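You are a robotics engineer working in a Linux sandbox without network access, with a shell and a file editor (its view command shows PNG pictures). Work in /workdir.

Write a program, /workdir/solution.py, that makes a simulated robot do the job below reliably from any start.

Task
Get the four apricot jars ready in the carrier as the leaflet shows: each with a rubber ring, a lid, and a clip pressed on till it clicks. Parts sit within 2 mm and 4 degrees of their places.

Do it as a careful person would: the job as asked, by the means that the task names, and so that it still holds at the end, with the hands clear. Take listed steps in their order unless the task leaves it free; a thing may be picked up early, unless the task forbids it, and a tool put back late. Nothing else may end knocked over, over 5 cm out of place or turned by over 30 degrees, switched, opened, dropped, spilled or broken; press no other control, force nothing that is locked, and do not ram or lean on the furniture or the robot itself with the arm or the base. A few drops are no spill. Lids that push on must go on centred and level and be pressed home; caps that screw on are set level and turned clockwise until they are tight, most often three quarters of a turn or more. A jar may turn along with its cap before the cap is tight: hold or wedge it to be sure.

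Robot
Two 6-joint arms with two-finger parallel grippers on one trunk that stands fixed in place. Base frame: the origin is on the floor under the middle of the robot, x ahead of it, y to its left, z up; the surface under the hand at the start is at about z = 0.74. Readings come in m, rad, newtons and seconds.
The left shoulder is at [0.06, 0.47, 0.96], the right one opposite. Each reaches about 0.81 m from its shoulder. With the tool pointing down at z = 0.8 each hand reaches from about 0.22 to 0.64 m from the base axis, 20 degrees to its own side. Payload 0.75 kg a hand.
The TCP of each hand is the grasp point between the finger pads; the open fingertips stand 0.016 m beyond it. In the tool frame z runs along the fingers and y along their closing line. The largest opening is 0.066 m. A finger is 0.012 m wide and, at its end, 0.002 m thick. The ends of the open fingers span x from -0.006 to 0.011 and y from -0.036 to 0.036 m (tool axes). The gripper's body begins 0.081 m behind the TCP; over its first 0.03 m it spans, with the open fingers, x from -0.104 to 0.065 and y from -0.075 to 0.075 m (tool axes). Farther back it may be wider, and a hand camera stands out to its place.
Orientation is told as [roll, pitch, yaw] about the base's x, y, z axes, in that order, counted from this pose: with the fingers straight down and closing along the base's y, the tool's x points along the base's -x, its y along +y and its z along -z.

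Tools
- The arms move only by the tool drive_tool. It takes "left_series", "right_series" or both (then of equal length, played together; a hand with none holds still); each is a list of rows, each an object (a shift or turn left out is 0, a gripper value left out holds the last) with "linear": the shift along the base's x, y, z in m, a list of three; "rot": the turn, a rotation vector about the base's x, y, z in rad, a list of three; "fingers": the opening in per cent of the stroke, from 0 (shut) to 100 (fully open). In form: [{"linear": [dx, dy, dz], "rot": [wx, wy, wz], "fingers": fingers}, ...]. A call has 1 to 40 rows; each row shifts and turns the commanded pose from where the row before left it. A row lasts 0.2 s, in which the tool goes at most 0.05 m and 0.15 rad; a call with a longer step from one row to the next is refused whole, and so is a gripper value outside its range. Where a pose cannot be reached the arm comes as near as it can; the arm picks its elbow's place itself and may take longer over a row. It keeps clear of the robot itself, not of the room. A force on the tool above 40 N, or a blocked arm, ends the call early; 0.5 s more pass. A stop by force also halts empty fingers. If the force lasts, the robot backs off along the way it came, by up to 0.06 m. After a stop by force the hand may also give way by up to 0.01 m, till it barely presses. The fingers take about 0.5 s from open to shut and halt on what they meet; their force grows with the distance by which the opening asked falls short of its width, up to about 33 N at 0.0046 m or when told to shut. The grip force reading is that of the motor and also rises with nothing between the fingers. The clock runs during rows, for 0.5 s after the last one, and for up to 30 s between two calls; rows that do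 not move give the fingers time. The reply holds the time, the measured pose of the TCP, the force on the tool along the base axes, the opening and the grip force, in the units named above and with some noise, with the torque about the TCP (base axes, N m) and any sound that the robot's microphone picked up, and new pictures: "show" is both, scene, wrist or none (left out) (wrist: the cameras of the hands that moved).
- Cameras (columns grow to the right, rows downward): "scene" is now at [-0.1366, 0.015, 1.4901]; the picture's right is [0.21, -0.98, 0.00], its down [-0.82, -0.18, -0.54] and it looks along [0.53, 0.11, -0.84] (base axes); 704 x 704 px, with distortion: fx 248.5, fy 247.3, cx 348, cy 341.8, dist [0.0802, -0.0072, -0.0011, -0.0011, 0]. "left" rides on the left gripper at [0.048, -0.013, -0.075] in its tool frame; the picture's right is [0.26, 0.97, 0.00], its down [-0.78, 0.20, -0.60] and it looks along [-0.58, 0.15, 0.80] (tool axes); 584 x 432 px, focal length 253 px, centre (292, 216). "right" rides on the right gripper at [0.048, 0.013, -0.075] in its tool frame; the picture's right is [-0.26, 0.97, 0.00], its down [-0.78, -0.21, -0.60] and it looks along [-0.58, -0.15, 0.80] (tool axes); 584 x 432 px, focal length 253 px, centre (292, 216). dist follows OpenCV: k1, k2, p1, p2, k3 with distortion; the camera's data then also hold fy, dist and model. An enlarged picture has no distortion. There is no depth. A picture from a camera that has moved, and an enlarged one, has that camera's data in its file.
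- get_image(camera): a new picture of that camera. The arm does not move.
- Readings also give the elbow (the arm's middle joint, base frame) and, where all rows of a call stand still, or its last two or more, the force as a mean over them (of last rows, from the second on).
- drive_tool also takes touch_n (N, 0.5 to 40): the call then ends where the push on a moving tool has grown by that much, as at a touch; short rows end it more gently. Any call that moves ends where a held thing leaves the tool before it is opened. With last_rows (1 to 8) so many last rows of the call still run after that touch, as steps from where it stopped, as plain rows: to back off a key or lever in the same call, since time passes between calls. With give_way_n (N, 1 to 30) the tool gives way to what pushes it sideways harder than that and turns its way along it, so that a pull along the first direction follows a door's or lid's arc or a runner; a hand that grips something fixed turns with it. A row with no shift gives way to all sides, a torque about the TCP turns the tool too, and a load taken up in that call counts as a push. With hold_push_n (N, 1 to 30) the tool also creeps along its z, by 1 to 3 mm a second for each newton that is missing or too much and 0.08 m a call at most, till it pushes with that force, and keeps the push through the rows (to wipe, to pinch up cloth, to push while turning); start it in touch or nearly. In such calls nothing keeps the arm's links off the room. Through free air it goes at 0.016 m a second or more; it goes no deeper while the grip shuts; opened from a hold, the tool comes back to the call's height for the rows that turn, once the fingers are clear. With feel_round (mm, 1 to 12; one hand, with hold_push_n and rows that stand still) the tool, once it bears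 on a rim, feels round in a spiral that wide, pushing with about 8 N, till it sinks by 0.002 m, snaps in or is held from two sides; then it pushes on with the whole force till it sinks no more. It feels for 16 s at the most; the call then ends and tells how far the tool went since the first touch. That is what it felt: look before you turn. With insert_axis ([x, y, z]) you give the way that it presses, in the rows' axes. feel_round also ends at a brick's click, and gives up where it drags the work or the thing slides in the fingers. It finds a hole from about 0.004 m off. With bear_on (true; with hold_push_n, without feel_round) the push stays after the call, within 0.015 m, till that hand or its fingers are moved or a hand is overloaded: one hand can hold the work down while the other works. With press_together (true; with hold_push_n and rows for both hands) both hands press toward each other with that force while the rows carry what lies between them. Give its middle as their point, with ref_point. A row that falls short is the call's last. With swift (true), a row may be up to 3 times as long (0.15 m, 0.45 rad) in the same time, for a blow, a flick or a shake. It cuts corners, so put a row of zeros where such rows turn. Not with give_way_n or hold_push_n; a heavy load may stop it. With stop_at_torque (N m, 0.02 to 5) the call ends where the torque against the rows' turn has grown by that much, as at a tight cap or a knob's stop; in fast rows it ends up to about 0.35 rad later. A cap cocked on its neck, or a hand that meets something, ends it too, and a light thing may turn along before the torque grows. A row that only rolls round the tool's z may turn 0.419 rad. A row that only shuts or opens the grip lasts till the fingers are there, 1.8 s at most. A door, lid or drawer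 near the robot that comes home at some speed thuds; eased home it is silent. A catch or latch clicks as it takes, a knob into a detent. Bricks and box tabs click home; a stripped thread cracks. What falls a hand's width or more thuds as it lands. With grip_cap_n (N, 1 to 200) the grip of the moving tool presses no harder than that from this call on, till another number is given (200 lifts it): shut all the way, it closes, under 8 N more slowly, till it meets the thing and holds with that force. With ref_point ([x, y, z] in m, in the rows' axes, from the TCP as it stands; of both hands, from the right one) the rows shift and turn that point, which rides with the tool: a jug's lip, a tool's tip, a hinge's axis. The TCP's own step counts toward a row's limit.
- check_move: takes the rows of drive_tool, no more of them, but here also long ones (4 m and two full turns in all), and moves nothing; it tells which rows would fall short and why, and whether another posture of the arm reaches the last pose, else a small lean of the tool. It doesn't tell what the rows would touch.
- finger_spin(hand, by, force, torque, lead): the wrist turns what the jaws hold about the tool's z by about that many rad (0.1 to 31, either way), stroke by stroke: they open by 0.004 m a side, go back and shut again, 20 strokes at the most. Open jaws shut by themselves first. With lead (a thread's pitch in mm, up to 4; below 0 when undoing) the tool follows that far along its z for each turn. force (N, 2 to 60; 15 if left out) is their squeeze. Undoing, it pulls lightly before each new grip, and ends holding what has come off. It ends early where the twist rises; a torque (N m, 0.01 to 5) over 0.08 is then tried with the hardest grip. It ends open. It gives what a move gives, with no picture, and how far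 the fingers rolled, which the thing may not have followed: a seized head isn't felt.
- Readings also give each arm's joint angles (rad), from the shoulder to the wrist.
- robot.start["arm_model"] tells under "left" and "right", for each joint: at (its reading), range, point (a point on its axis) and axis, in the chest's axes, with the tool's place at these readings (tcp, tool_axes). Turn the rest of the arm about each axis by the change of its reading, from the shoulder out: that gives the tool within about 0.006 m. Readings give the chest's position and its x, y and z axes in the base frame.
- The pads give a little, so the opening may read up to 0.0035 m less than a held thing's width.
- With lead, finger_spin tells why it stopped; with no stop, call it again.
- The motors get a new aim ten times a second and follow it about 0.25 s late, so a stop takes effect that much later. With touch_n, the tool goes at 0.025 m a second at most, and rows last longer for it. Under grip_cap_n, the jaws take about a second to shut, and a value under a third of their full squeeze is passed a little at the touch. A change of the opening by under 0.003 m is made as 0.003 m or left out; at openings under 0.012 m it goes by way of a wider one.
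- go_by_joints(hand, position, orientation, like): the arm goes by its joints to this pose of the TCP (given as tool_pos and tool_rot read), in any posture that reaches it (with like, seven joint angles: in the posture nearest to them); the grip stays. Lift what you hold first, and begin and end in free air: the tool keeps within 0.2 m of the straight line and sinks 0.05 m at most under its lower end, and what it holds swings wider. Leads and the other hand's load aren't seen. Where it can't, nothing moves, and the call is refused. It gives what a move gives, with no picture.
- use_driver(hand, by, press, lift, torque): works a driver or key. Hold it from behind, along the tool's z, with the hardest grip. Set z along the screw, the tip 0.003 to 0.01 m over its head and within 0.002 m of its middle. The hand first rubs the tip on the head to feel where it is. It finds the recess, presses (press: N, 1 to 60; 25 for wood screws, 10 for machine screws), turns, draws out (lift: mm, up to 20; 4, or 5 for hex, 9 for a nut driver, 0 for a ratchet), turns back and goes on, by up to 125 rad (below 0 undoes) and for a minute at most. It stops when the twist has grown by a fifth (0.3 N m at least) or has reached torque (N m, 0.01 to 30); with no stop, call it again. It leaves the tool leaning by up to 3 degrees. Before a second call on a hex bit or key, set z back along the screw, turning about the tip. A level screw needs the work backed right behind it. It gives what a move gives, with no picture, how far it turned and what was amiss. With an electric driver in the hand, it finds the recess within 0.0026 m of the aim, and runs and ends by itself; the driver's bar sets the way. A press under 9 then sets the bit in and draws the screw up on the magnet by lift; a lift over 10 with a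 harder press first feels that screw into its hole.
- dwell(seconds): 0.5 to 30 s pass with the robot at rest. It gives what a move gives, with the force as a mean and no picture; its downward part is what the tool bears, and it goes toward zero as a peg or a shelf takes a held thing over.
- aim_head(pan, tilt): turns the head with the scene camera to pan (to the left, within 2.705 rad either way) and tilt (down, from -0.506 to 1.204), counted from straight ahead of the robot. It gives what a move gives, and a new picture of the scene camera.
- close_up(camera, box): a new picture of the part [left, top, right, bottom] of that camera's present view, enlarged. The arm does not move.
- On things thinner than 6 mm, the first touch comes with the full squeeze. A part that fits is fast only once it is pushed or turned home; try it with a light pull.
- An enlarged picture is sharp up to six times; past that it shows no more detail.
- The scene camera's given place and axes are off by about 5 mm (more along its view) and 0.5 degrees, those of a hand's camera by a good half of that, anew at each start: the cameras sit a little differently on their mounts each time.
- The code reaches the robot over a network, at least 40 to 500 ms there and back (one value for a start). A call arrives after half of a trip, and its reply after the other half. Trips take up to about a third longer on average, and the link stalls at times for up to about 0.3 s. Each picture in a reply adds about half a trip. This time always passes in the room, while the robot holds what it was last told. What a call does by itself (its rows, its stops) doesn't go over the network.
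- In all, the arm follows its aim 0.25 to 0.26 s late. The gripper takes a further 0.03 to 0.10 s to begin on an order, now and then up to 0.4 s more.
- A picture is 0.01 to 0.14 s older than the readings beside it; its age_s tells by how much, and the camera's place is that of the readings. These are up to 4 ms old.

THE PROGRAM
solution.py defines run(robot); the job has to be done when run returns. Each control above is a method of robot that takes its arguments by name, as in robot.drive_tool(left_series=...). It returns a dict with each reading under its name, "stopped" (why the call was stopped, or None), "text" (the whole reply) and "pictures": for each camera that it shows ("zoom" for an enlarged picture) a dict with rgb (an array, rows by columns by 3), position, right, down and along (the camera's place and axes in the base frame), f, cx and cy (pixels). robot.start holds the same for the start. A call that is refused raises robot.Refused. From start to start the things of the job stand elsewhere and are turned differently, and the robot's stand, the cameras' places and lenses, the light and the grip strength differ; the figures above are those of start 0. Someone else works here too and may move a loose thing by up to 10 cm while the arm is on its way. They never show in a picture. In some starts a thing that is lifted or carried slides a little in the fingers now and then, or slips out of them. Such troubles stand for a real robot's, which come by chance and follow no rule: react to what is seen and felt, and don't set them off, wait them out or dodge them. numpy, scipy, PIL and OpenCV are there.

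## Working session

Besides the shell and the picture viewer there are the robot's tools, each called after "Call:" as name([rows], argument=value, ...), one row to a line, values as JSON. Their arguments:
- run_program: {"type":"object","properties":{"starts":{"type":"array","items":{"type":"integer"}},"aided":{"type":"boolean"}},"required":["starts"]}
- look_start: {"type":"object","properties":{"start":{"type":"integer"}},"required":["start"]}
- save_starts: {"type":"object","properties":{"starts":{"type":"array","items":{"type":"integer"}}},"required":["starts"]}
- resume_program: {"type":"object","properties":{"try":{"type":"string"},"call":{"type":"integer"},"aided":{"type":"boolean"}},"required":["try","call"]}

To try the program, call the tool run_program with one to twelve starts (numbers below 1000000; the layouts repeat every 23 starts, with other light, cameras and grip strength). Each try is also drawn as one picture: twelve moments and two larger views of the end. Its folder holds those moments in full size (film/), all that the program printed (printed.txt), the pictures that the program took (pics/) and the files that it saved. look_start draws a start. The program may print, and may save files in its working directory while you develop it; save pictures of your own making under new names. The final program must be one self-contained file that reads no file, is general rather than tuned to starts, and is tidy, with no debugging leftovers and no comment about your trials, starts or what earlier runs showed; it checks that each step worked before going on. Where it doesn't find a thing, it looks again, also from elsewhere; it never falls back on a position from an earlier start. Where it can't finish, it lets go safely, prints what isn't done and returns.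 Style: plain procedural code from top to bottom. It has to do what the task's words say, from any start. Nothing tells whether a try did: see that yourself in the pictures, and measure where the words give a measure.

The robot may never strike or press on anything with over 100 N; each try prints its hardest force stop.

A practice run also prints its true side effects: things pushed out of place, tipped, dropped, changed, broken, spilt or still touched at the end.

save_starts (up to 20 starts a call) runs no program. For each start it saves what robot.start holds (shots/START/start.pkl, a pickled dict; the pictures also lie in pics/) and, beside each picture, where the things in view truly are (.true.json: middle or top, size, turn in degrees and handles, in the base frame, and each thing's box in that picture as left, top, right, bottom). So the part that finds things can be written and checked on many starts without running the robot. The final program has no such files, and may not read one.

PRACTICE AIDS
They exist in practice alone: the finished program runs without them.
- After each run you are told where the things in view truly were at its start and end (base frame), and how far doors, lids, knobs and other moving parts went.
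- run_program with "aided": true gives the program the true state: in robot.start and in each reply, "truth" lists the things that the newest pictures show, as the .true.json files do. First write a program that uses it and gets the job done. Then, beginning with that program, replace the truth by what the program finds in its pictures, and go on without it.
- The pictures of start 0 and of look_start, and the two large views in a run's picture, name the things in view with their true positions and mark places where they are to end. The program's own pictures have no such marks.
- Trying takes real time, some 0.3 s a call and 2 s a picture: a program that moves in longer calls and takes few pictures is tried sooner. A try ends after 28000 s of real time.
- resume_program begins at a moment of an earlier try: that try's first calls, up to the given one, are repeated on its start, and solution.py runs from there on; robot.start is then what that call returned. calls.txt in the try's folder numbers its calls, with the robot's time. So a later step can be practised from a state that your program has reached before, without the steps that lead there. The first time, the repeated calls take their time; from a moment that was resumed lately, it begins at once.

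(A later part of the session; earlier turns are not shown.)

```bash
cd /workdir && wc -l src/*.py && cat src/a_head.py src/b_arm.py src/c_motion.py
```

```text
    86 src/a_head.py
    92 src/b_arm.py
   160 src/c_motion.py
   302 src/d_pictures.py
   200 src/e_shapes.py
   344 src/f_scene.py
   194 src/g_travel.py
   159 src/h_plan.py
   546 src/i_work.py
  2083 total
"""Gets four apricot jars ready in their carrier: jars, then rings, lids and clips.

The board under the carrier is found in the scene camera, and both arms are calibrated against it
with their own cameras. Each part is then found, measured from close by, carried (by way of the
table where one grip cannot do it), set in its place and checked there.

Lengths are in metres and angles in radians. A pose is a 4 x 4 matrix, and most helpers take stacks
of poses. The dict `s` carries the robot and all that is known about the scene.
"""
from collections import Counter

import cv2
import numpy as np
from scipy.spatial.transform import Rotation

X, Y, Z = np.eye(3)
DEG = np.pi / 180
HANDS = ("left", "right")
cv2.setNumThreads(1)


# ---------------------------------------------------------------- geometry

def unit(v):
    return v / np.linalg.norm(v, axis=-1, keepdims=True)


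def shift(x=0.0, y=0.0, z=0.0):
    x, y, z = np.broadcast_arrays(x, y, z)
    pose = np.tile(np.eye(4), x.shape + (1, 1))
    pose[..., :3, 3] = np.stack([x, y, z], -1)
    return pose


def spin(axis, angle):
    """The turn about coordinate axis 0, 1 or 2."""
    i, j = (axis + 1) % 3, (axis + 2) % 3
    pose = np.tile(np.eye(4), np.shape(angle) + (1, 1))
    pose[..., i, i] = pose[..., j, j] = np.cos(angle)
    pose[..., j, i] = np.sin(angle)
    pose[..., i, j] = -np.sin(angle)
    return pose


def pose_of(six):
    """The pose for a shift and a rotation vector."""
    pose = shift(*six[:3])
    pose[:3, :3] = Rotation.from_rotvec(six[3:]).as_matrix()
    return pose


def nudged(pose, six):
    """The pose shifted, and turned about its own origin, along the outer axes."""
    out = pose.copy()
    out[:3, 3] += six[:3]
    out[:3, :3] = Rotation.from_rotvec(six[3:]).as_matrix() @ pose[:3, :3]
    return out


def gap(start, end):
    """The nudge that takes one pose to another."""
    return np.r_[end[:3, 3] - start[:3, 3], Rotation.from_matrix(end[:3, :3] @ start[:3, :3].T).as_rotvec()]


def apart(pose, other, lever=0.03):
    """How far two poses are from each other, counting a turn by what it does to a lever."""
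    return np.linalg.norm(gap(pose, other) * np.repeat([1, lever], 3))


def inv(pose):
    return np.linalg.inv(pose)


def carry(pose, points):
    return points @ np.swapaxes(pose[..., :3, :3], -1, -2) + pose[..., None, :3, 3]


def grid(*axes):
    """Every combination of the values, as one flat array for each axis."""
    return [a.ravel() for a in np.meshgrid(*axes, indexing="ij")]


def jacobian(function, x, step=1e-5):
    value = function(x)
    return value, np.stack([(function(x + step * e) - value) / step for e in np.eye(len(x))], -1)


# ---------------------------------------------------------------- the arms

SHOULDER = {"left": np.array([0.06, 0.47, 0.96]), "right": np.array([0.06, -0.47, 0.96])}
JOINT_SIGNS = {"left": np.array([-1, 1, 1, -1, 1, -1]), "right": np.ones(6)}
UPPER_ARM, ELBOW_OFFSET, FOREARM, HAND_LENGTH, LONGEST_SPAN = 0.3, 0.05955, 0.3, 0.1997, 0.6025
JOINT_LOW = np.array([-2.0, -1.5, 0.5, -2.8, 0.28, -2.95])
JOINT_HIGH = np.array([2.0, 1.2, 2.75, 2.8, 1.95, 2.95])
DOWN = spin(1, np.pi)
STROKE = 0.066
SHOULDER_LIMIT = 11.4

# An arm's errors: joint offsets, the camera's mount and the arm's foot, with their likely sizes.
ERROR_SIZES = np.r_[[0.02] * 3, [0.04] * 3, [0.003] * 3, [0.005] * 3, [0.01] * 3, [0.012] * 3]

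# How far the hand may be from where it is thought to be.
UNCALIBRATED, CALIBRATED = 0.03, 0.005


def links(hand, q):
    """Poses of the forearm (at the elbow) and of the tool for joint angles q."""
    q = np.moveaxis(q, -1, 0)
    upper = shift(*SHOULDER[hand]) @ spin(2, q[0]) @ spin(1, q[1])
    fore = upper @ shift(ELBOW_OFFSET, 0, UPPER_ARM) @ spin(1, q[2] - np.pi / 2)
    wrist = fore @ shift(FOREARM) @ spin(0, q[3]) @ spin(1, q[4]) @ spin(0, q[5])
    return fore, wrist @ shift(HAND_LENGTH) @ spin(1, np.pi / 2)


def solve_joints(hand, tool):
    """Joint angles, elbow up and wrist bent forward, that put the tool at a pose, or as near as they can."""
    wrist = tool[..., :3, 3] - HAND_LENGTH * tool[..., :3, 2] - SHOULDER[hand]
    upper, span = np.hypot(ELBOW_OFFSET, UPPER_ARM), np.linalg.norm(wrist, axis=-1)
    waist, rise = np.arctan2(wrist[..., 1], wrist[..., 0]), np.arcsin(wrist[..., 2] / span)
    span = np.minimum(span, LONGEST_SPAN)
    rise = rise + np.arccos(np.clip((upper ** 2 + span ** 2 - FOREARM ** 2) / (2 * upper * span), -1, 1))
    bend = np.arccos(np.clip((span ** 2 - upper ** 2 - FOREARM ** 2) / (2 * upper * FOREARM), -1, 1))
    shoulder = np.arctan2(UPPER_ARM, ELBOW_OFFSET) - rise
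    m = spin(1, rise - bend) @ spin(2, -waist) @ tool @ spin(1, -np.pi / 2)
    return np.stack([waist, shoulder, bend - rise - shoulder + np.pi / 2, np.arctan2(m[..., 1, 0], -m[..., 2, 0]),
                     np.arccos(np.clip(m[..., 0, 0], -1, 1)), np.arctan2(m[..., 0, 1], m[..., 0, 2])], -1)


def joint_room(q):
    """How far the nearest joint is from the end of its useful range; negative outside."""
    return np.minimum(q - JOINT_LOW, JOINT_HIGH - q).min(-1)


def shoulder_torque(hand, q, weight):
    """What the shoulder bears with a weight in the hand. Past its limit it holds the arm, but cannot raise it."""
    fore, tool = links(hand, q)
    places = np.array([fore[..., :3, 3], tool[..., :3, 3] - HAND_LENGTH * tool[..., :3, 2], tool[..., :3, 3]])
    moment = np.tensordot([8.0, 9.04, 3.43 + weight], places - SHOULDER[hand], 1)
    return moment[..., 0] * np.cos(q[..., 0]) + moment[..., 1] * np.sin(q[..., 0])


def foot(hand, errors):
    return shift(*SHOULDER[hand]) @ pose_of(errors[12:]) @ shift(*-SHOULDER[hand])


def tool_at(arm, q, errors=None):
    """Where the tool truly is when the motors read q."""
    errors = arm["errors"] if errors is None else errors
    return foot(arm["hand"], errors) @ links(arm["hand"], q + errors[:6])[1]


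def joints_for(arm, tool):
    """What the motors must read for the tool to be truly at a pose."""
    return solve_joints(arm["hand"], inv(foot(arm["hand"], arm["errors"])) @ tool) - arm["errors"][:6]


def mount(arm, errors=None):
    """The camera's true pose in the tool's frame."""
    return nudged(arm["mount"], (arm["errors"] if errors is None else errors)[6:12])


def leaning(point, azimuth, tilt, roll=0.0):
    """Tool poses at a point, with the fingers leaning from straight down toward an azimuth."""
    return shift(*point) @ spin(2, azimuth) @ spin(1, -tilt) @ DOWN @ spin(2, roll)


def bearing(hand, point):
    return np.arctan2(point[1] - SHOULDER[hand][1], point[0] - SHOULDER[hand][0])


def new_arm(start, hand):
    model = start["arm_model"][hand]
    tool = shift(*(np.array(model["tcp"]) + [0, 0, SHOULDER[hand][2]]))
    tool[:3, :3] = Rotation.from_matrix(np.transpose(model["tool_axes"])).as_matrix()
    return {"hand": hand, "mount": inv(tool) @ stated_pose(start["pictures"][hand]), "errors": np.zeros(18),
            "lens": new_view(start["pictures"][hand], np.eye(4)), "doubt": UNCALIBRATED,
            "load": None, "trim": np.zeros(6), "push": 0.0, "push_at": np.zeros(3)}


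# ---------------------------------------------------------------- motion
#
# The joints give under the arm's weight and stick by friction, so every move aims off for both. What
# is still missed goes into the arm's trim.

SAG = np.array([0, 0.039, 0.027, 0.09, 0.06, 0])
STICK = np.array([0.0024, 0, 0.0055, 0.002, 0.003, 0.002])
STICK_BY_LOAD = np.array([0, 0.03, 0, 0, 0, 0])
STIFFNESS = np.array([75, 270, 210, 45, 110, 10])
LEAST_STEP = np.array([0.0005, 0.0005, 0.001, 0.002, 0.002, 0.004])


class Mishap(Exception):
    """A step did not go as planned."""


def command(s, name, **arguments):
    """Calls the robot and takes its readings over."""
    try:
        reply = getattr(s["robot"], name)(**arguments)
    except s["robot"].Refused as refusal:
        raise Mishap("%s was refused: %s" % (name, refusal))
    take_readings(s, reply)
    s["heard"] += reply.get("heard") or ""
    return reply


def take_readings(s, reply):
    """The joint readings are coarse, so they are sharpened with the reading of the tool's place."""
    for hand in HANDS:
        if hand + "_tool_pos" in reply:
            q = np.delete(reply[hand + "_joint angles"], 2) * JOINT_SIGNS[hand]
            place, slope = jacobian(lambda x: links(hand, x)[1][:3, 3], q)
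            miss = np.array(reply[hand + "_tool_pos"]) - place
            s[hand].update(q=q + slope.T @ np.linalg.solve(slope @ slope.T + 0.03 * np.eye(3), miss),
                           opening=reply[hand + "_opening"], force=np.array(reply[hand + "_wrist_force"]))


def tool_now(arm):
    return tool_at(arm, arm["q"])


def resting_aim(arm, q):
    """The aim at which the joints rest at q with no help from friction, and how far friction holds them."""
    tools = links(arm["hand"], q + np.vstack([np.zeros(6), 1e-5 * np.eye(6)]))[1]
    heights = carry(tools, np.array([[-0.04, 0, -0.11], arm["push_at"]]))[..., 2]
    own, outer = (heights[0] - heights[1:]).T / 1e-5
    return q - SAG * own + arm["push"] * outer / STIFFNESS + arm["trim"], STICK + STICK_BY_LOAD * np.abs(own)


def burden(arm):
    return KINDS[arm["load"]["kind"]]["weight"] if arm["load"] else 0.0


def rows_along(arm, aims, pace):
    """Rows that take the commanded pose through joint aims, on straight lines in joint space.

    A shoulder that is near its limit is only raised slowly.
    """
    rows = []
    for start, end in zip(aims, aims[1:]):
        strained = shoulder_torque(arm["hand"], np.array([start, end]), burden(arm)).max() > SHOULDER_LIMIT - 1
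        speed = min(pace, 0.33) if strained and end[1] < start[1] else pace
        count = max(1, int(np.ceil(np.abs(end - start).max() / (0.16 * speed))))
        while True:
            poses = links(arm["hand"], np.linspace(start, end, count + 1))[1]
            steps = np.array([gap(a, b) for a, b in zip(poses, poses[1:])])
            over = max(np.linalg.norm(steps[:, :3], axis=1).max() / (0.045 * speed),
                       np.linalg.norm(steps[:, 3:], axis=1).max() / (0.145 * min(1, 1.5 * speed)))
            if over <= 1:
                break
            count = int(np.ceil(count * over))
        rows += [{"linear": step[:3].tolist(), "rot": step[3:].tolist()} for step in steps]
    return rows


def regain_aim(s, arm):
    """Makes the commanded pose known, by giving the arm's own place as a goal. Sums of rows drift over time."""
    aim = resting_aim(arm, arm["q"])[0]
    tool = links(arm["hand"], aim)[1]
    command(s, "go_by_joints", hand=arm["hand"], position=tool[:3, 3].tolist(),
            orientation=Rotation.from_matrix((tool @ DOWN)[:3, :3]).as_euler("xyz").tolist(),
            like=np.insert(aim * JOINT_SIGNS[arm["hand"]], 2, 0).tolist())
    arm["aim"] = aim


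def drive(s, arm, aims, pace=1.0, fingers=None):
    """Sends joint aims as rows. A stop or a shortfall is a mishap."""
    rows = rows_along(arm, [arm["aim"], *aims], pace)
    if fingers is not None:
        rows[0]["fingers"] = per_cent(fingers)
    for first in range(0, len(rows), 40):
        reply = command(s, "drive_tool", **{arm["hand"] + "_series": rows[first:first + 40]})
        if reply["stopped"] or "out of reach" in reply["text"]:
            arm.update(aim=arm["q"], push=min(arm["push"], 0))
            regain_aim(s, arm)
            raise Mishap(reply["stopped"] or "the %s arm fell short" % arm["hand"])
    arm["aim"] = aims[-1]


def aims_for(arm, path):
    """The aims that lead through joint readings. Friction is taken up first, so that all joints start together."""
    aims, before, sense = [], arm["q"], np.zeros(6)
    for q in path:
        earlier, sense = sense, np.clip((q - before) / LEAST_STEP, -1, 1)
        for point in [before] * int(sense.any() and np.abs(sense - earlier).max() > 0.9) + [q]:
            rest, stick = resting_aim(arm, point)
            aims.append(rest + stick * sense)
        before = q
    return aims


def move(s, arm, path, pace=1.0, fingers=None):
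    """Moves through joint readings. The aim is eased back at the end, so that the arm does not creep."""
    aims = aims_for(arm, path)
    drive(s, arm, aims + [aims[-1], resting_aim(arm, path[-1])[0]], pace, fingers)
    arm["trim"] = np.clip(arm["trim"] + 0.35 * np.clip(path[-1] - arm["q"], -0.01, 0.01), -0.025, 0.025)


def glide(s, arm, tool):
    """Moves the tool slowly to a pose, on a straight line."""
    start = tool_now(arm)
    way = gap(start, tool)
    count = int(max(np.linalg.norm(way[:3]) / 0.014, np.linalg.norm(way[3:]) / 0.1)) + 1
    move(s, arm, joints_for(arm, np.array([nudged(start, way * k / count) for k in range(1, count + 1)])), 0.4)


def land(s, arm, tool, point, across, upright):
    """Brings the hand down to a pose; True once a point of the tool's frame is near enough to its place.

    Every move ends a little differently, so the hand hops up and comes down again until it has hit the place.
    """
    glide(s, arm, tool)
    over, goal = joints_for(arm, shift(0, 0, [0.004, 0]) @ tool)
    for leeway in np.r_[np.linspace(1, 2.5, 12), 3.5, 5]:
        miss = carry(tool_now(arm), point)[0] - carry(tool, point)[0]
        if np.hypot(*miss[:2]) < leeway * across and abs(miss[2]) < leeway * upright:
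            note("landed", "%.1f" % leeway, mm(miss), quiet=leeway < 1.6)
            return True
        if miss[2] > 0.007:
            break
        move(s, arm, [over, over, goal], 0.4)
    note("NOT LANDED", mm(miss), last(arm))
    return False


def relax(s, arm):
    """Stops pressing on, or bearing, what the hand holds."""
    arm["push"] = 0.0
    drive(s, arm, [resting_aim(arm, arm["q"])[0]] * 2, 0.2)


def per_cent(opening):
    return float(np.clip(100 * opening / STROKE, 0, 100))


def set_fingers(s, arm, opening):
    rows = [{"fingers": per_cent(opening)}, {"linear": [0, 0, 0]}]
    command(s, "drive_tool", **{arm["hand"] + "_series": rows})
```

```bash
cd /workdir && cat src/d_pictures.py src/e_shapes.py
```

```text
# ---------------------------------------------------------------- pictures and outlines
#
# An outline is an array with a row for each edge point: place (0:3), direction of the edge (3:6), a
# direction across it (6:9), the mix of colours that grows that way (9: its number in MIXES, negative
# where it falls) and whether the point can be seen (10). A shape gives the outline for an eye's place.

ANY, LIGHTER, WARMER, REDDER, COOLER = range(5)
MIXES = np.array([[0, 0, 0], [1 / 3, 1 / 3, 1 / 3], [0.5, 0, -0.5], [0.5, -0.5, 0], [0, 0.5, 0.5]], np.float32)
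DIRECTIONS = 16
UNSEEN_SCORE = 70
CLUTTER = 0.6


def stated_pose(picture):
    pose = shift(*picture["position"])
    pose[:3, :3] = Rotation.from_matrix(np.transpose([picture[k] for k in ("right", "down", "along")])).as_matrix()
    return pose


def new_view(picture, pose):
    rgb = np.asarray(picture["rgb"], np.float32)
    return {"pose": pose, "f": picture["f"], "centre": np.array([picture["cx"], picture["cy"]]),
            "dist": picture.get("dist"), "image": cv2.GaussianBlur(rgb, (0, 0), 0.7), "maps": {},
            "size": np.array(rgb.shape[1::-1]), "hidden": np.zeros(rgb.shape[:2], np.uint8)}


def project(view, points):
    local = (points - view["pose"][:3, 3]) @ view["pose"][:3, :3]
    flat = local[..., :2] / np.maximum(local[..., 2:], 1e-3)
    if view["dist"] is not None:
        r2 = (flat ** 2).sum(-1, keepdims=True)
        flat = flat * (1 + view["dist"][0] * r2 + view["dist"][1] * r2 ** 2)
    return view["f"] * flat + view["centre"]


def point_at(view, pixel, height):
    """The point at a height that a pixel shows."""
    ray = view["pose"][:3, :3] @ np.r_[(pixel - view["centre"]) / view["f"], 1]
    return view["pose"][:3, 3] + ray * (height - view["pose"][2, 3]) / min(ray[2], -0.05)


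def pixels_per_metre(view, point):
    return view["f"] / max(0.02, (point - view["pose"][:3, 3]) @ view["pose"][:3, 2])


def sample(image, pixels, smooth=cv2.INTER_LINEAR):
    """The image at a two-dimensional array of pixel places."""
    return cv2.remap(image, (pixels - 0.5).astype(np.float32), None, smooth, borderMode=cv2.BORDER_REPLICATE)


def hiding(view, bodies, margin=0.001):
    """The view with what some convex bodies cover marked as hidden."""
    hidden = view["hidden"].copy()
    for points in bodies:
        hull = cv2.convexHull(np.clip(project(view, points), -9000, 9000).astype(np.int32))
        cv2.fillConvexPoly(hidden, hull, 1)
        cv2.polylines(hidden, [hull], True, 1, 1 + int(2 * margin * pixels_per_metre(view, points.mean(0))))
    return dict(view, hidden=hidden)


def cropped(view, point, radius):
    """The part of a wide view that shows what lies within a distance of a point."""
    half = int(1.3 * radius * pixels_per_metre(view, point)) + 10
    if 4 * half > view["size"].max():
        return view
    middle = np.clip(project(view, point), 0, view["size"]).astype(int)
    low, high = np.maximum(middle - half, 0), np.minimum(middle + half, view["size"])
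    part = np.s_[low[1]:high[1], low[0]:high[0]]
    return dict(view, image=view["image"][part], hidden=view["hidden"][part], centre=view["centre"] - low,
                size=high - low, maps={})


def edge_rows(points, along, across, mix, seen=True):
    rows = np.empty((len(points), 11))
    rows[:, :3], rows[:, 3:6], rows[:, 6:9], rows[:, 9], rows[:, 10] = points, along, across, mix, seen
    return rows


def line_edge(start, end, across, mix, step, seen=True):
    start, end = np.array(start), np.array(end)
    count = max(2, round(np.linalg.norm(end - start) / step))
    points = start + (np.arange(count)[:, None] + 0.5) / count * (end - start)
    return edge_rows(points, unit(end - start), across, mix, seen)


def spokes(count):
    angle = np.arange(count) * 2 * np.pi / count
    return np.c_[np.cos(angle), np.sin(angle), np.zeros(count)]


def circle_edge(radius, height, mix, seen=True):
    """A circle about the z axis; the mix grows outward."""
    out = spokes(40)
    return edge_rows(radius * out + np.multiply.outer(height, Z), out[:, [1, 0, 2]] * [-1, 1, 0], out, mix, seen)


def facing(eye, radius):
    """Which points of such a circle lie on the eye's side of its cylinder."""
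    return spokes(40) @ eye > radius


def flank_edges(eye, radius, low, high, mix):
    """The two straight sides of a cylinder about the z axis; the mix grows outward."""
    toward, spread = np.arctan2(eye[1], eye[0]), np.arccos(radius / max(radius, np.hypot(*eye[:2])))
    outs = [np.array([np.cos(angle), np.sin(angle), 0]) for angle in (toward - spread, toward + spread)]
    return [line_edge(radius * out + low * Z, radius * out + high * Z, out, mix, 0.003, spread > 0) for out in outs]


def box_edges(centre, half, eye, mix):
    """The silhouette of a box; the mix grows outward."""
    edges, axes = [], np.eye(3)
    for k, a, b in zip(*grid(range(3), (-1, 1), (-1, 1))):
        i, j = (k + 1) % 3, (k + 2) % 3
        middle = centre + a * half[i] * axes[i] + b * half[j] * axes[j]
        reach = (half[k] - 0.002) * axes[k]
        if ((eye - middle)[i] * a > 0) != ((eye - middle)[j] * b > 0):
            edges.append(line_edge(middle - reach, middle + reach, a * axes[i] + b * axes[j], mix, 0.005))
    return edges


def outline_in(view, shape, pose, most=10000):
    """A shape's outline in its own frame, as the view sees it at a pose."""
    outline = shape((inv(pose) @ view["pose"])[:3, 3])
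    outline = outline[outline[:, 10] > 0]
    return outline[np.linspace(0, len(outline) - 1, min(most, len(outline))).astype(int)]


def trace(view, outline, pose):
    """Pixel places of an outline at a pose, and the pixel directions in which its mixes grow."""
    local = inv(view["pose"]) @ pose
    points = carry(local, outline[:, :3])
    flat = points[..., :2] / np.maximum(points[..., 2:], 1e-3)
    along, across = [way[..., :2] - flat * way[..., 2:]
                     for k in (3, 6) for way in [outline[:, k:k + 3] @ np.swapaxes(local[..., :3, :3], -1, -2)]]
    sense = (along[..., 0] * across[..., 1] > along[..., 1] * across[..., 0]) == (outline[:, 9] >= 0)
    return view["f"] * flat + view["centre"], np.arctan2(along[..., 1], along[..., 0]) + np.pi * (sense - 0.5)


def match_edges(view, outline, pose, reach):
    """For each outline point that the view shows, the best picture edge within reach (pixels) across it.

    Gives the rows that have one, their pixel normals, how far the edges lie along these, and how many rows show.
    """
    at, angle = trace(view, outline, pose)
    pixel = np.clip(at, 0, view["size"] - 1).astype(int)
    index = np.flatnonzero(((at > 3) & (at < view["size"] - 3)).all(1) & (view["hidden"][pixel[:, 1], pixel[:, 0]] == 0))
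    normal, offsets = np.c_[np.cos(angle), np.sin(angle)][index], np.arange(-reach - 1, reach + 1.01, 0.5)
    if not len(index):
        return index, normal, np.zeros(0), 0
    line = at[index, None] + offsets[:, None] * normal[:, None]
    side = 1.2 * normal[:, None, ::-1] * [-1, 1]
    profile = sum(sample(view["image"], line + k * side, cv2.INTER_CUBIC) for k in (-1, 0, 1)) / 3
    slope = (profile[:, 2:] - profile[:, :-2]) / (profile.mean(1, keepdims=True) + 10)
    mix = np.abs(outline[index, 9:10]).astype(int)
    strength = np.where(mix == ANY, 0.8 * np.sqrt((slope ** 2).mean(2)), (slope * MIXES[mix]).sum(2))
    before, middle, after = strength[:, :-2], strength[:, 1:-1], strength[:, 2:]
    peak = (middle >= before) & (middle > after) & (middle > 0.02)
    score = np.sqrt(np.abs(middle)) * peak * np.exp(-0.5 * (offsets[2:-2] / reach) ** 2)
    best = np.arange(len(index)), score.argmax(1)
    fine = 0.25 * (before - after)[best] / np.minimum((before - 2 * middle + after)[best], -1e-9)
    good = score[best] > 0
    return index[good], normal[good], (offsets[2:-2][best[1]] + fine)[good], len(index)


def fit_pose(views, shape, pose, spread, reaches, prior=None):
    """Fits a shape's pose to the edges in the views.

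    `spread` is how far the pose may be from `prior` (shift and turn, along the outer axes). Gives the
    pose, its information matrix, and the share and the number of edge points that lie on an edge.
    """
    prior = pose if prior is None else prior
    hold = np.diag(1 / np.square(spread))
    for reach in reaches:
        misses, slopes, shown = [], [], 0
        for view in views:
            outline = outline_in(view, shape, pose)
            index, normal, offset, count = match_edges(view, outline, pose, reach)
            points, shown = carry(pose, outline[index, :3]), shown + count
            moves = project(view, points + 1e-5 * np.eye(3)[:, None]) - project(view, points)
            pull = (moves * normal).sum(2).T / 1e-5
            misses.append(-offset)
            slopes.append(np.c_[pull, np.cross(points - pose[:3, 3], pull)])
        miss, slope, step = np.concatenate(misses), np.vstack(slopes), np.zeros(6)
        for width in np.maximum(0.7, 0.7 * reach * 0.8 ** np.arange(6)):
            weight = 2 / (1 + ((miss + slope @ step) / width) ** 2) ** 2
            information = slope.T @ (weight[:, None] * slope)
            step = -np.linalg.solve(information + hold, slope.T @ (weight * miss) + hold @ gap(prior, pose))
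        pose = nudged(pose, step)
    hits = int((np.abs(miss + slope @ step) < 0.9).sum())
    return pose, information, hits / max(shown, 1), hits


def edge_maps(view, mixes, cell):
    """How clear an edge lies near each cell of pixels (0 to 255), for each mix and direction."""
    key = (cell, *mixes)
    if key not in view["maps"]:
        soft = cv2.GaussianBlur(np.log(view["image"] + 10), (0, 0), 0.6)
        maps = []
        for mix in mixes:
            size = angle = 0
            for plane in (cv2.split(soft) if mix == ANY else [soft @ (MIXES[mix] * 1.5)]):
                slope, way = cv2.cartToPolar(*[cv2.Sobel(plane, cv2.CV_32F, *d, scale=1 / 8) for d in ((1, 0), (0, 1))])
                size, angle = np.maximum(size, slope), np.where(slope > size, way, angle)
            strength = np.clip((size - 0.01) * (255 / 0.04), 0, 255).astype(np.uint8)
            period = DIRECTIONS // 2 if mix == ANY else DIRECTIONS
            sector = (angle * (DIRECTIONS / 2 / np.pi)).astype(np.uint8) % period
            near = [cv2.dilate(strength * (sector == k), np.ones((cell * 2 - 1,) * 2, np.uint8))
                    [cell // 2::cell, cell // 2::cell].copy() for k in range(period)]
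            clutter = CLUTTER * np.mean(near, 0) * (mix == ANY)
            maps += [cv2.subtract(np.maximum(near[k % period], near[(k - 1) % period]), clutter.astype(np.uint8))
                     for k in range(DIRECTIONS)]
        view["maps"][key] = np.array(maps)
    return view["maps"][key]


def mixes_of(outline):
    return np.unique(np.abs(outline[:, 9])).astype(int)


def map_places(view, outline, poses, mixes, cell):
    """Where an outline's points fall in the edge maps: layer, row and column."""
    at, angle = trace(view, outline, poses)
    column, row = np.moveaxis(np.floor(at / cell).astype(int), -1, 0)
    sector = np.rint(angle * (DIRECTIONS / 2 / np.pi)).astype(int) % DIRECTIONS
    return DIRECTIONS * np.searchsorted(mixes, np.abs(outline[:, 9])) + sector, row, column


def score_poses(view, outline, poses, cell):
    """How well an outline lies on the picture's edges (0 to 1) at each of many poses."""
    mixes, scores = mixes_of(outline), []
    maps, hidden = edge_maps(view, mixes, cell), view["hidden"][cell // 2::cell, cell // 2::cell]
    for part in np.array_split(poses, 1 + len(poses) * len(outline) // 30000):
        layer, row, column = map_places(view, outline, part, mixes, cell)
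        inside = row.clip(0, maps.shape[1] - 1), column.clip(0, maps.shape[2] - 1)
        seen = (inside[0] == row) & (inside[1] == column) & (hidden[inside] == 0)
        scores.append(np.where(seen, maps[layer, *inside], UNSEEN_SCORE).mean(1) / 255)
    return np.concatenate(scores)


def search_pose(view, shape, pose, pivot, spread, cells, count=500, most=70):
    """The pose nearby that suits the picture best, by ever finer clouds of trial poses that turn about a pivot."""
    outline, chance = outline_in(view, shape, pose, most), np.random.default_rng(0)
    best = np.zeros((1, 6))
    for cell in cells:
        steps = best[chance.integers(len(best), size=count)] + chance.normal(size=(count, 6)) * spread * cell / cells[0]
        steps[:len(best)] = best
        poses = shift(*(pivot + steps[:, :3]).T)
        poses[:, :3, :3] = Rotation.from_rotvec(steps[:, 3:]).as_matrix()
        poses = poses @ shift(*-pivot) @ pose
        order = np.argsort(-score_poses(view, outline, poses, cell), kind="stable")
        best = steps[order[:12]]
    return poses[order[0]]


def zoom_box(view, points):
    """The part of a view, of the view's own shape, that just holds some points."""
    pixels = project(view, points)
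    half = view["size"] / 2 * np.clip((np.ptp(pixels, axis=0) / view["size"]).max(), 1 / 6, 1)
    middle = np.clip((pixels.min(0) + pixels.max(0)) / 2, half, view["size"] - half)
    return np.clip(np.r_[middle - half, middle + half], 0, np.tile(view["size"], 2)).tolist()


def around(point, radius):
    return point + radius * np.vstack([np.eye(3), -np.eye(3)])


def scene_view(s, points):
    """An enlarged picture from the scene camera that holds some points."""
    picture = command(s, "close_up", camera="scene", box=zoom_box(s["scene"], points))["pictures"]["zoom"]
    return new_view(picture, s["scene"]["pose"])


def stitched_view(s, points):
    """A row of enlarged pictures from the scene camera that holds some points, joined into one view."""
    pixels = np.clip(project(s["scene"], points), 1, s["scene"]["size"] - 1)
    (left, top), (width, side) = pixels.min(0), np.ptp(pixels, axis=0)
    pictures = [command(s, "close_up", camera="scene", box=[float(v) for v in (x, top, x + side, top + side)])["pictures"]["zoom"]
                for x in np.linspace(left, left + width - side, int(width / (0.97 * side)) + 1)]
    f = pictures[0]["f"]
    firsts, lasts = [np.array([(k * np.array(p["rgb"].shape[1::-1]) - [p["cx"], p["cy"]]) * f / p["f"] for p in pictures])
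                     for k in (0, 1)]
    low, high = np.array([firsts[0, 0], firsts[:, 1].max()]) + 2, np.array([lasts[-1, 0], lasts[:, 1].min()]) - 2
    canvas = np.zeros((*(high - low)[::-1].astype(int), 3), np.uint8)
    for picture, first in zip(pictures, firsts):
        scale = f / picture["f"]
        cv2.warpAffine(np.asarray(picture["rgb"], np.uint8), np.c_[scale * np.eye(2), first - low + (scale - 1) / 2],
                       canvas.shape[1::-1], canvas, cv2.INTER_CUBIC, cv2.BORDER_TRANSPARENT)
    return new_view({"rgb": canvas, "f": f, "cx": -low[0], "cy": -low[1]}, s["scene"]["pose"])


def hand_view(s, arm, points=None):
    """A picture from a hand's camera, enlarged to hold some points if they are given."""
    hand = arm["hand"]
    if points is None:
        picture = command(s, "get_image", camera=hand)["pictures"][hand]
    else:
        box = zoom_box(dict(arm["lens"], pose=tool_now(arm) @ mount(arm)), points)
        picture = command(s, "close_up", camera=hand, box=box)["pictures"]["zoom"]
    arm["q"] = solve_joints(hand, stated_pose(picture) @ inv(arm["mount"]))
    view = dict(new_view(picture, tool_now(arm) @ mount(arm)), q=arm["q"], tool=tool_now(arm))
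    return hiding(view, [carry(view["tool"], finger) for finger in finger_corners(arm["opening"])])

# ---------------------------------------------------------------- the shapes of things
#
# Each thing has a shape, for finding it in pictures, and a body: points all over it, for keeping clear of it.

CELL = 0.0015


def box_body(centre, half, step=CELL):
    """Points on the top of a box."""
    return centre + np.stack(grid(*[np.linspace(-h, h, int(2 * h / step) + 2) for h in half[:2]], [half[2]]), 1)


def round_body(profile):
    """Points on the surface that a profile of radii and heights sweeps out about the z axis."""
    rows = [np.linspace(a, b, int(np.hypot(*np.subtract(a, b)) / CELL) + 2) for a, b in zip(profile, profile[1:])]
    return np.vstack([radius * spokes(int(7 * radius / CELL) + 1) + height * Z for radius, height in np.vstack(rows)])


# The board's frame has its origin on the mat, under the middle of the carrier.
TABLE = -0.0092
MAT_NEAR, MAT_FAR, MAT_SIDE, MAT_BORDER = -0.1068, 0.1363, 0.3717, 0.007
CARRIER_HALF, POCKET_FLOOR = 0.108, 0.008
POCKETS = [np.array([x, y, POCKET_FLOOR]) for x in (0.045, -0.045) for y in (-0.045, 0.045)]
POCKET_NAMES = ("far right", "far left", "near right", "near left")
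POCKET_INNER, POCKET_OUTER, POCKET_DEPTH = 0.0321, 0.0351, 0.0215
BLOCK_HALF = np.array([0.0083, 0.0193, 0.0114])
BLOCKS = [np.array([x, y, BLOCK_HALF[2]]) for x, y in ((-0.085, 0.16), (-0.085, 0.235), (-0.085, 0.31), (-0.06, -0.165))]
RAIL_HALF = np.array([0.0295, 0.0038, 0.0046])
RAILS = [np.array([x, y + side, RAIL_HALF[2]])
         for x in (0.033, 0.105) for y in (-0.165, -0.24) for side in (-0.016, 0.016)]


def carrier_shape(eye):
    rim = np.vstack([circle_edge(POCKET_INNER, POCKET_DEPTH, LIGHTER), circle_edge(POCKET_OUTER, POCKET_DEPTH, -LIGHTER)])
    return np.vstack([rim + np.r_[pocket, np.zeros(8)] for pocket in POCKETS])


def board_shape(eye):
    corners = [(MAT_NEAR, -MAT_SIDE, 0), (MAT_NEAR, MAT_SIDE, 0), (MAT_FAR, MAT_SIDE, 0), (MAT_FAR, -MAT_SIDE, 0)]
    edges = [line_edge(a, b, out, WARMER, 0.007)
             for a, b, out in zip(corners, corners[1:] + corners[:1], (-X, Y, X, -Y))]
    edges.append(carrier_shape(eye))
    for centres, half in ((BLOCKS, BLOCK_HALF), (RAILS, RAIL_HALF)):
        for centre in centres:
            edges += box_edges(centre, half, eye, COOLER)
    return np.vstack(edges)


def carrier_body():
    wall = round_body([(POCKET_INNER + CELL, POCKET_DEPTH), (POCKET_OUTER, POCKET_DEPTH)])
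    plate = box_body(0, [CARRIER_HALF, CARRIER_HALF, POCKET_FLOOR])
    return np.vstack([plate[np.linalg.norm(plate[:, :2], 4, axis=1) < CARRIER_HALF], *[wall + pocket for pocket in POCKETS]])


def board_body():
    mat_half = [(MAT_FAR - MAT_NEAR) / 2 + MAT_BORDER, MAT_SIDE + MAT_BORDER, 0]
    return np.vstack([box_body((MAT_NEAR + MAT_FAR) / 2 * X, mat_half),
                      *[box_body(block, BLOCK_HALF) for block in BLOCKS], *[box_body(rail, RAIL_HALF) for rail in RAILS]])


# The leaflet's frame has its origin in the middle of its lower edge, with z along the card.
LEAFLET_HALF_WIDTH, LEAFLET_HEIGHT, LEAFLET_LEAN = 0.211, 0.302, 30 * DEG
LEAFLET_CORNERS = np.array([[0, y * LEAFLET_HALF_WIDTH, z * LEAFLET_HEIGHT] for y, z in ((1, 0), (-1, 0), (-1, 1), (1, 1))])


def leaflet_shape(eye):
    return np.vstack([line_edge(LEAFLET_CORNERS[k - 1], LEAFLET_CORNERS[k], out, mix, 0.012)
                      for k, (out, mix) in enumerate(((Y, WARMER), (-Z, ANY), (-Y, WARMER), (Z, WARMER)))])


def leaflet_body():
    return box_body(LEAFLET_HEIGHT / 2 * X, [LEAFLET_HEIGHT / 2, LEAFLET_HALF_WIDTH, 0])[:, ::-1]


# A jar's and a lid's frames lie in the middle of their feet, a ring's in its centre. A clip's frame
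# lies in the valley of its back, with x along its length.
JAR_RADIUS, JAR_HEIGHT, FRUIT_RADIUS, FRUIT_BOTTOM, FRUIT_TOP = 0.029, 0.098, 0.027, 0.0042, 0.072
FLANGE_RADIUS, FLANGE_TOP, LIP_RADIUS, MOUTH_RADIUS = 0.0274, 0.088, 0.021, 0.0188
RING_INNER, RING_OUTER, RING_HALF = 0.0225, 0.0275, 0.0016
LID_RADIUS, LID_FOLD, LID_BRIM, LID_HEIGHT = 0.025, 0.0261, 0.0275, 0.0106
CLIP_HALF_WIDTH, CLIP_HALF_THICKNESS = 0.0061, 0.0004
CLIP_SIDE = np.array([[6.1, 0, 0], [11, 0, 8.4], [22.1, 0, 7.9], [30, 0, 2], [30, 0, -20.3], [26.8, 0, -21.8]]) / 1000
CLIP_LINE = np.vstack([CLIP_SIDE[::-1] * [-1, 1, 1], CLIP_SIDE])


def jar_shape(eye):
    above, below, near = eye[2] > JAR_HEIGHT, eye[2] < 0, facing(eye, JAR_RADIUS)
    return np.vstack([*flank_edges(eye, FRUIT_RADIUS, 0.008, 0.066, -WARMER), *flank_edges(eye, JAR_RADIUS, 0.008, 0.068, ANY),
                      circle_edge(FRUIT_RADIUS, FRUIT_BOTTOM, -WARMER, near != below),
                      circle_edge(FRUIT_RADIUS, FRUIT_BOTTOM, LIGHTER, near & below),
                      circle_edge(FRUIT_RADIUS, FRUIT_TOP, -WARMER, near != (eye[2] > FRUIT_TOP)),
                      circle_edge(FLANGE_RADIUS, FLANGE_TOP, ANY, near | above),
                      circle_edge(LIP_RADIUS, JAR_HEIGHT, ANY, near | above), circle_edge(MOUTH_RADIUS, JAR_HEIGHT, ANY, above)])


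def potted_jar_shape(eye):
    outline = jar_shape(eye)
    return outline[outline[:, 2] > POCKET_DEPTH + 0.008]


def ring_shape(eye):
    top = RING_HALF * np.sign(eye[2])
    return np.vstack([circle_edge(RING_OUTER, np.where(facing(eye, RING_OUTER), -top, top), -REDDER),
                      circle_edge(RING_INNER, np.where(facing(eye, RING_INNER), top, -top), REDDER)])


def lid_shape(eye):
    above, near = eye[2] > LID_HEIGHT / 2, facing(eye, LID_RADIUS)
    return np.vstack([circle_edge(LID_RADIUS, LID_HEIGHT, ANY, near | above), circle_edge(LID_FOLD, 0.0014, ANY, near & above),
                      circle_edge(LID_BRIM, 0.0, ANY, near | ~above)])


def clip_edges():
    """The edges of the clip's strip: both corners of both its rims, and the folds across it."""
    outs = np.cross(Y, unit(np.diff(CLIP_LINE, axis=0)))
    rims = [line_edge(start + offset, end + offset, out, ANY, 0.004)
            for side in (-1, 1) for face in (-1, 1) for start, end, out in zip(CLIP_LINE, CLIP_LINE[1:], outs)
            for offset in [side * CLIP_HALF_WIDTH * Y + face * CLIP_HALF_THICKNESS * out]]
    folds = [line_edge(point - CLIP_HALF_WIDTH * Y, point + CLIP_HALF_WIDTH * Y, X + Z, ANY, 0.004) for point in CLIP_LINE]
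    return np.vstack(rims + folds)


CLIP_EDGES = clip_edges()


def clip_shape(eye):
    """The strip's edges, but for those whose line of sight passes through the strip."""
    points, rays = CLIP_EDGES[:, None, :3], eye - CLIP_EDGES[:, None, :3]
    starts, spans = CLIP_LINE[:-1] - points, np.diff(CLIP_LINE, axis=0)
    crossing, on_ray, on_span = [a[..., 2] * b[..., 0] - a[..., 0] * b[..., 2] + 1e-12
                                 for a, b in ((rays, spans), (starts, spans), (starts, rays))]
    through = ((on_ray / crossing > 1e-4) & (np.abs(on_span / crossing - 0.5) < 0.5)
               & (np.abs(points[..., 1] + on_ray / crossing * rays[..., 1]) < CLIP_HALF_WIDTH))
    return np.c_[CLIP_EDGES[:, :10], ~through.any(1)]


def clip_body():
    line = np.vstack([np.linspace(a, b, int(np.linalg.norm(b - a) / CELL) + 2) for a, b in zip(CLIP_LINE, CLIP_LINE[1:])])
    return np.vstack([line + y * Y for y in np.linspace(-CLIP_HALF_WIDTH, CLIP_HALF_WIDTH, 9)])


def turns(count, whole=2 * np.pi):
    return spin(2, np.arange(count) * whole / count)


ON_SIDE, UPSIDE_DOWN = spin(0, np.pi / 2), spin(0, np.pi)

# For each kind of part: its shape, body and centre, the ways in which it may lie about, its weight in
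# newtons, the height of its seat over the pocket's floor and the parts that centre it.
KINDS = {
    "jar": {"shape": jar_shape, "least merit": 0.53, "centre": 0.049 * Z, "size": 0.06,
            "body": round_body([(0, 0), (JAR_RADIUS, 0), (JAR_RADIUS, 0.074), (FLANGE_RADIUS, FLANGE_TOP),
                                (LIP_RADIUS, FLANGE_TOP), (LIP_RADIUS, JAR_HEIGHT), (0, JAR_HEIGHT)]),
            "lies": [turns(1), turns(40) @ ON_SIDE],
            "weight": 2.8, "seat": 0.0, "bases": []},
    "ring": {"shape": ring_shape, "least merit": 0.58, "centre": 0 * Z, "size": 0.033,
             "body": round_body([(RING_INNER, RING_HALF), (RING_OUTER, RING_HALF), (RING_OUTER, -RING_HALF),
                                 (RING_INNER, -RING_HALF)]),
             "lies": [turns(1), turns(8) @ spin(0, 12 * DEG), turns(12) @ spin(0, 25 * DEG)],
             "weight": 0.0, "seat": FLANGE_TOP + RING_HALF, "bases": ["jar"]},
    "lid": {"shape": lid_shape, "least merit": 0.66, "centre": 0.005 * Z, "size": 0.033,
            "body": round_body([(0, 0), (LID_BRIM, 0), (LID_RADIUS, LID_HEIGHT), (0, LID_HEIGHT)]),
            "lies": [turns(1), turns(8) @ spin(0, 11 * DEG), turns(12) @ spin(0, 20 * DEG), turns(1) @ UPSIDE_DOWN],
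            "weight": 0.0, "seat": FLANGE_TOP + 0.004, "bases": ["jar"]},
    "clip": {"shape": clip_shape, "least merit": 0.55, "centre": -0.007 * Z, "size": 0.037, "body": clip_body(),
             "lies": [*[turns(36) @ spin(0, lean * DEG) for lean in (90, 72, 112)],
                      turns(18, np.pi), turns(18, np.pi) @ UPSIDE_DOWN],
             "weight": 0.0, "seat": 0.1035, "bases": ["jar", "lid"]},
}

# Sections of a finger in the tool's frame: z, the span in x, and the span in y counted from the pad.
FINGER = np.array([[15.5, -1.5, 9, 0, 2], [0, -6, 11, 0.5, 6], [-20, -13, 12.5, 3, 15], [-40, -22, 16, 5, 24],
                   [-55, -27, 28, 6, 27], [-75, -20, 20, 7, 27]]) / 1000


def finger_corners(opening):
    return [np.array([[x, side * (opening / 2 + y), z] for z, *spans in FINGER for x in spans[:2] for y in spans[2:]])
            for side in (-1, 1)]


def prism(corners, half_width):
    """Points on the sides of a prism along y, from its corners in x and z (all in millimetres)."""
    rim = np.vstack([np.linspace(a, b, int(np.hypot(*np.subtract(a, b)) / 14) + 1, endpoint=False)
                     for a, b in zip(corners, corners[1:] + corners[:1])])
    return np.array([[x, y, z] for x, z in rim for y in np.linspace(-half_width, half_width, half_width // 8 + 1)]) / 1000


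# The gripper's rail, its motor with the wrist, its bracket and its camera, each with some room to spare.
GRIPPER = np.vstack([prism([(-25, -70), (23, -70), (23, -106), (-25, -106)], 79),
                     prism([(-40, -83), (33, -83), (37, -130), (48, -200), (0, -250), (-48, -200), (-40, -130)], 36),
                     prism([(-40, -104), (-61, -104), (-97, -84), (-115, -115), (-68, -137)], 30),
                     prism([(35, -61), (65, -61), (69, -93), (35, -97)], 30)])


def hand_body(opening):
    heights = np.r_[0.0155:-0.01:-0.004, -0.016:-0.075:-0.009]
    spans = np.transpose([np.interp(-heights, -FINGER[:, 0], FINGER[:, k]) for k in range(1, 5)])
    return np.vstack([[[x, side * (opening / 2 + y), z] for z, span in zip(heights, spans) for side in (-1, 1)
                       for x in np.linspace(*span[:2], 4) for y in span[2:]], GRIPPER])
```

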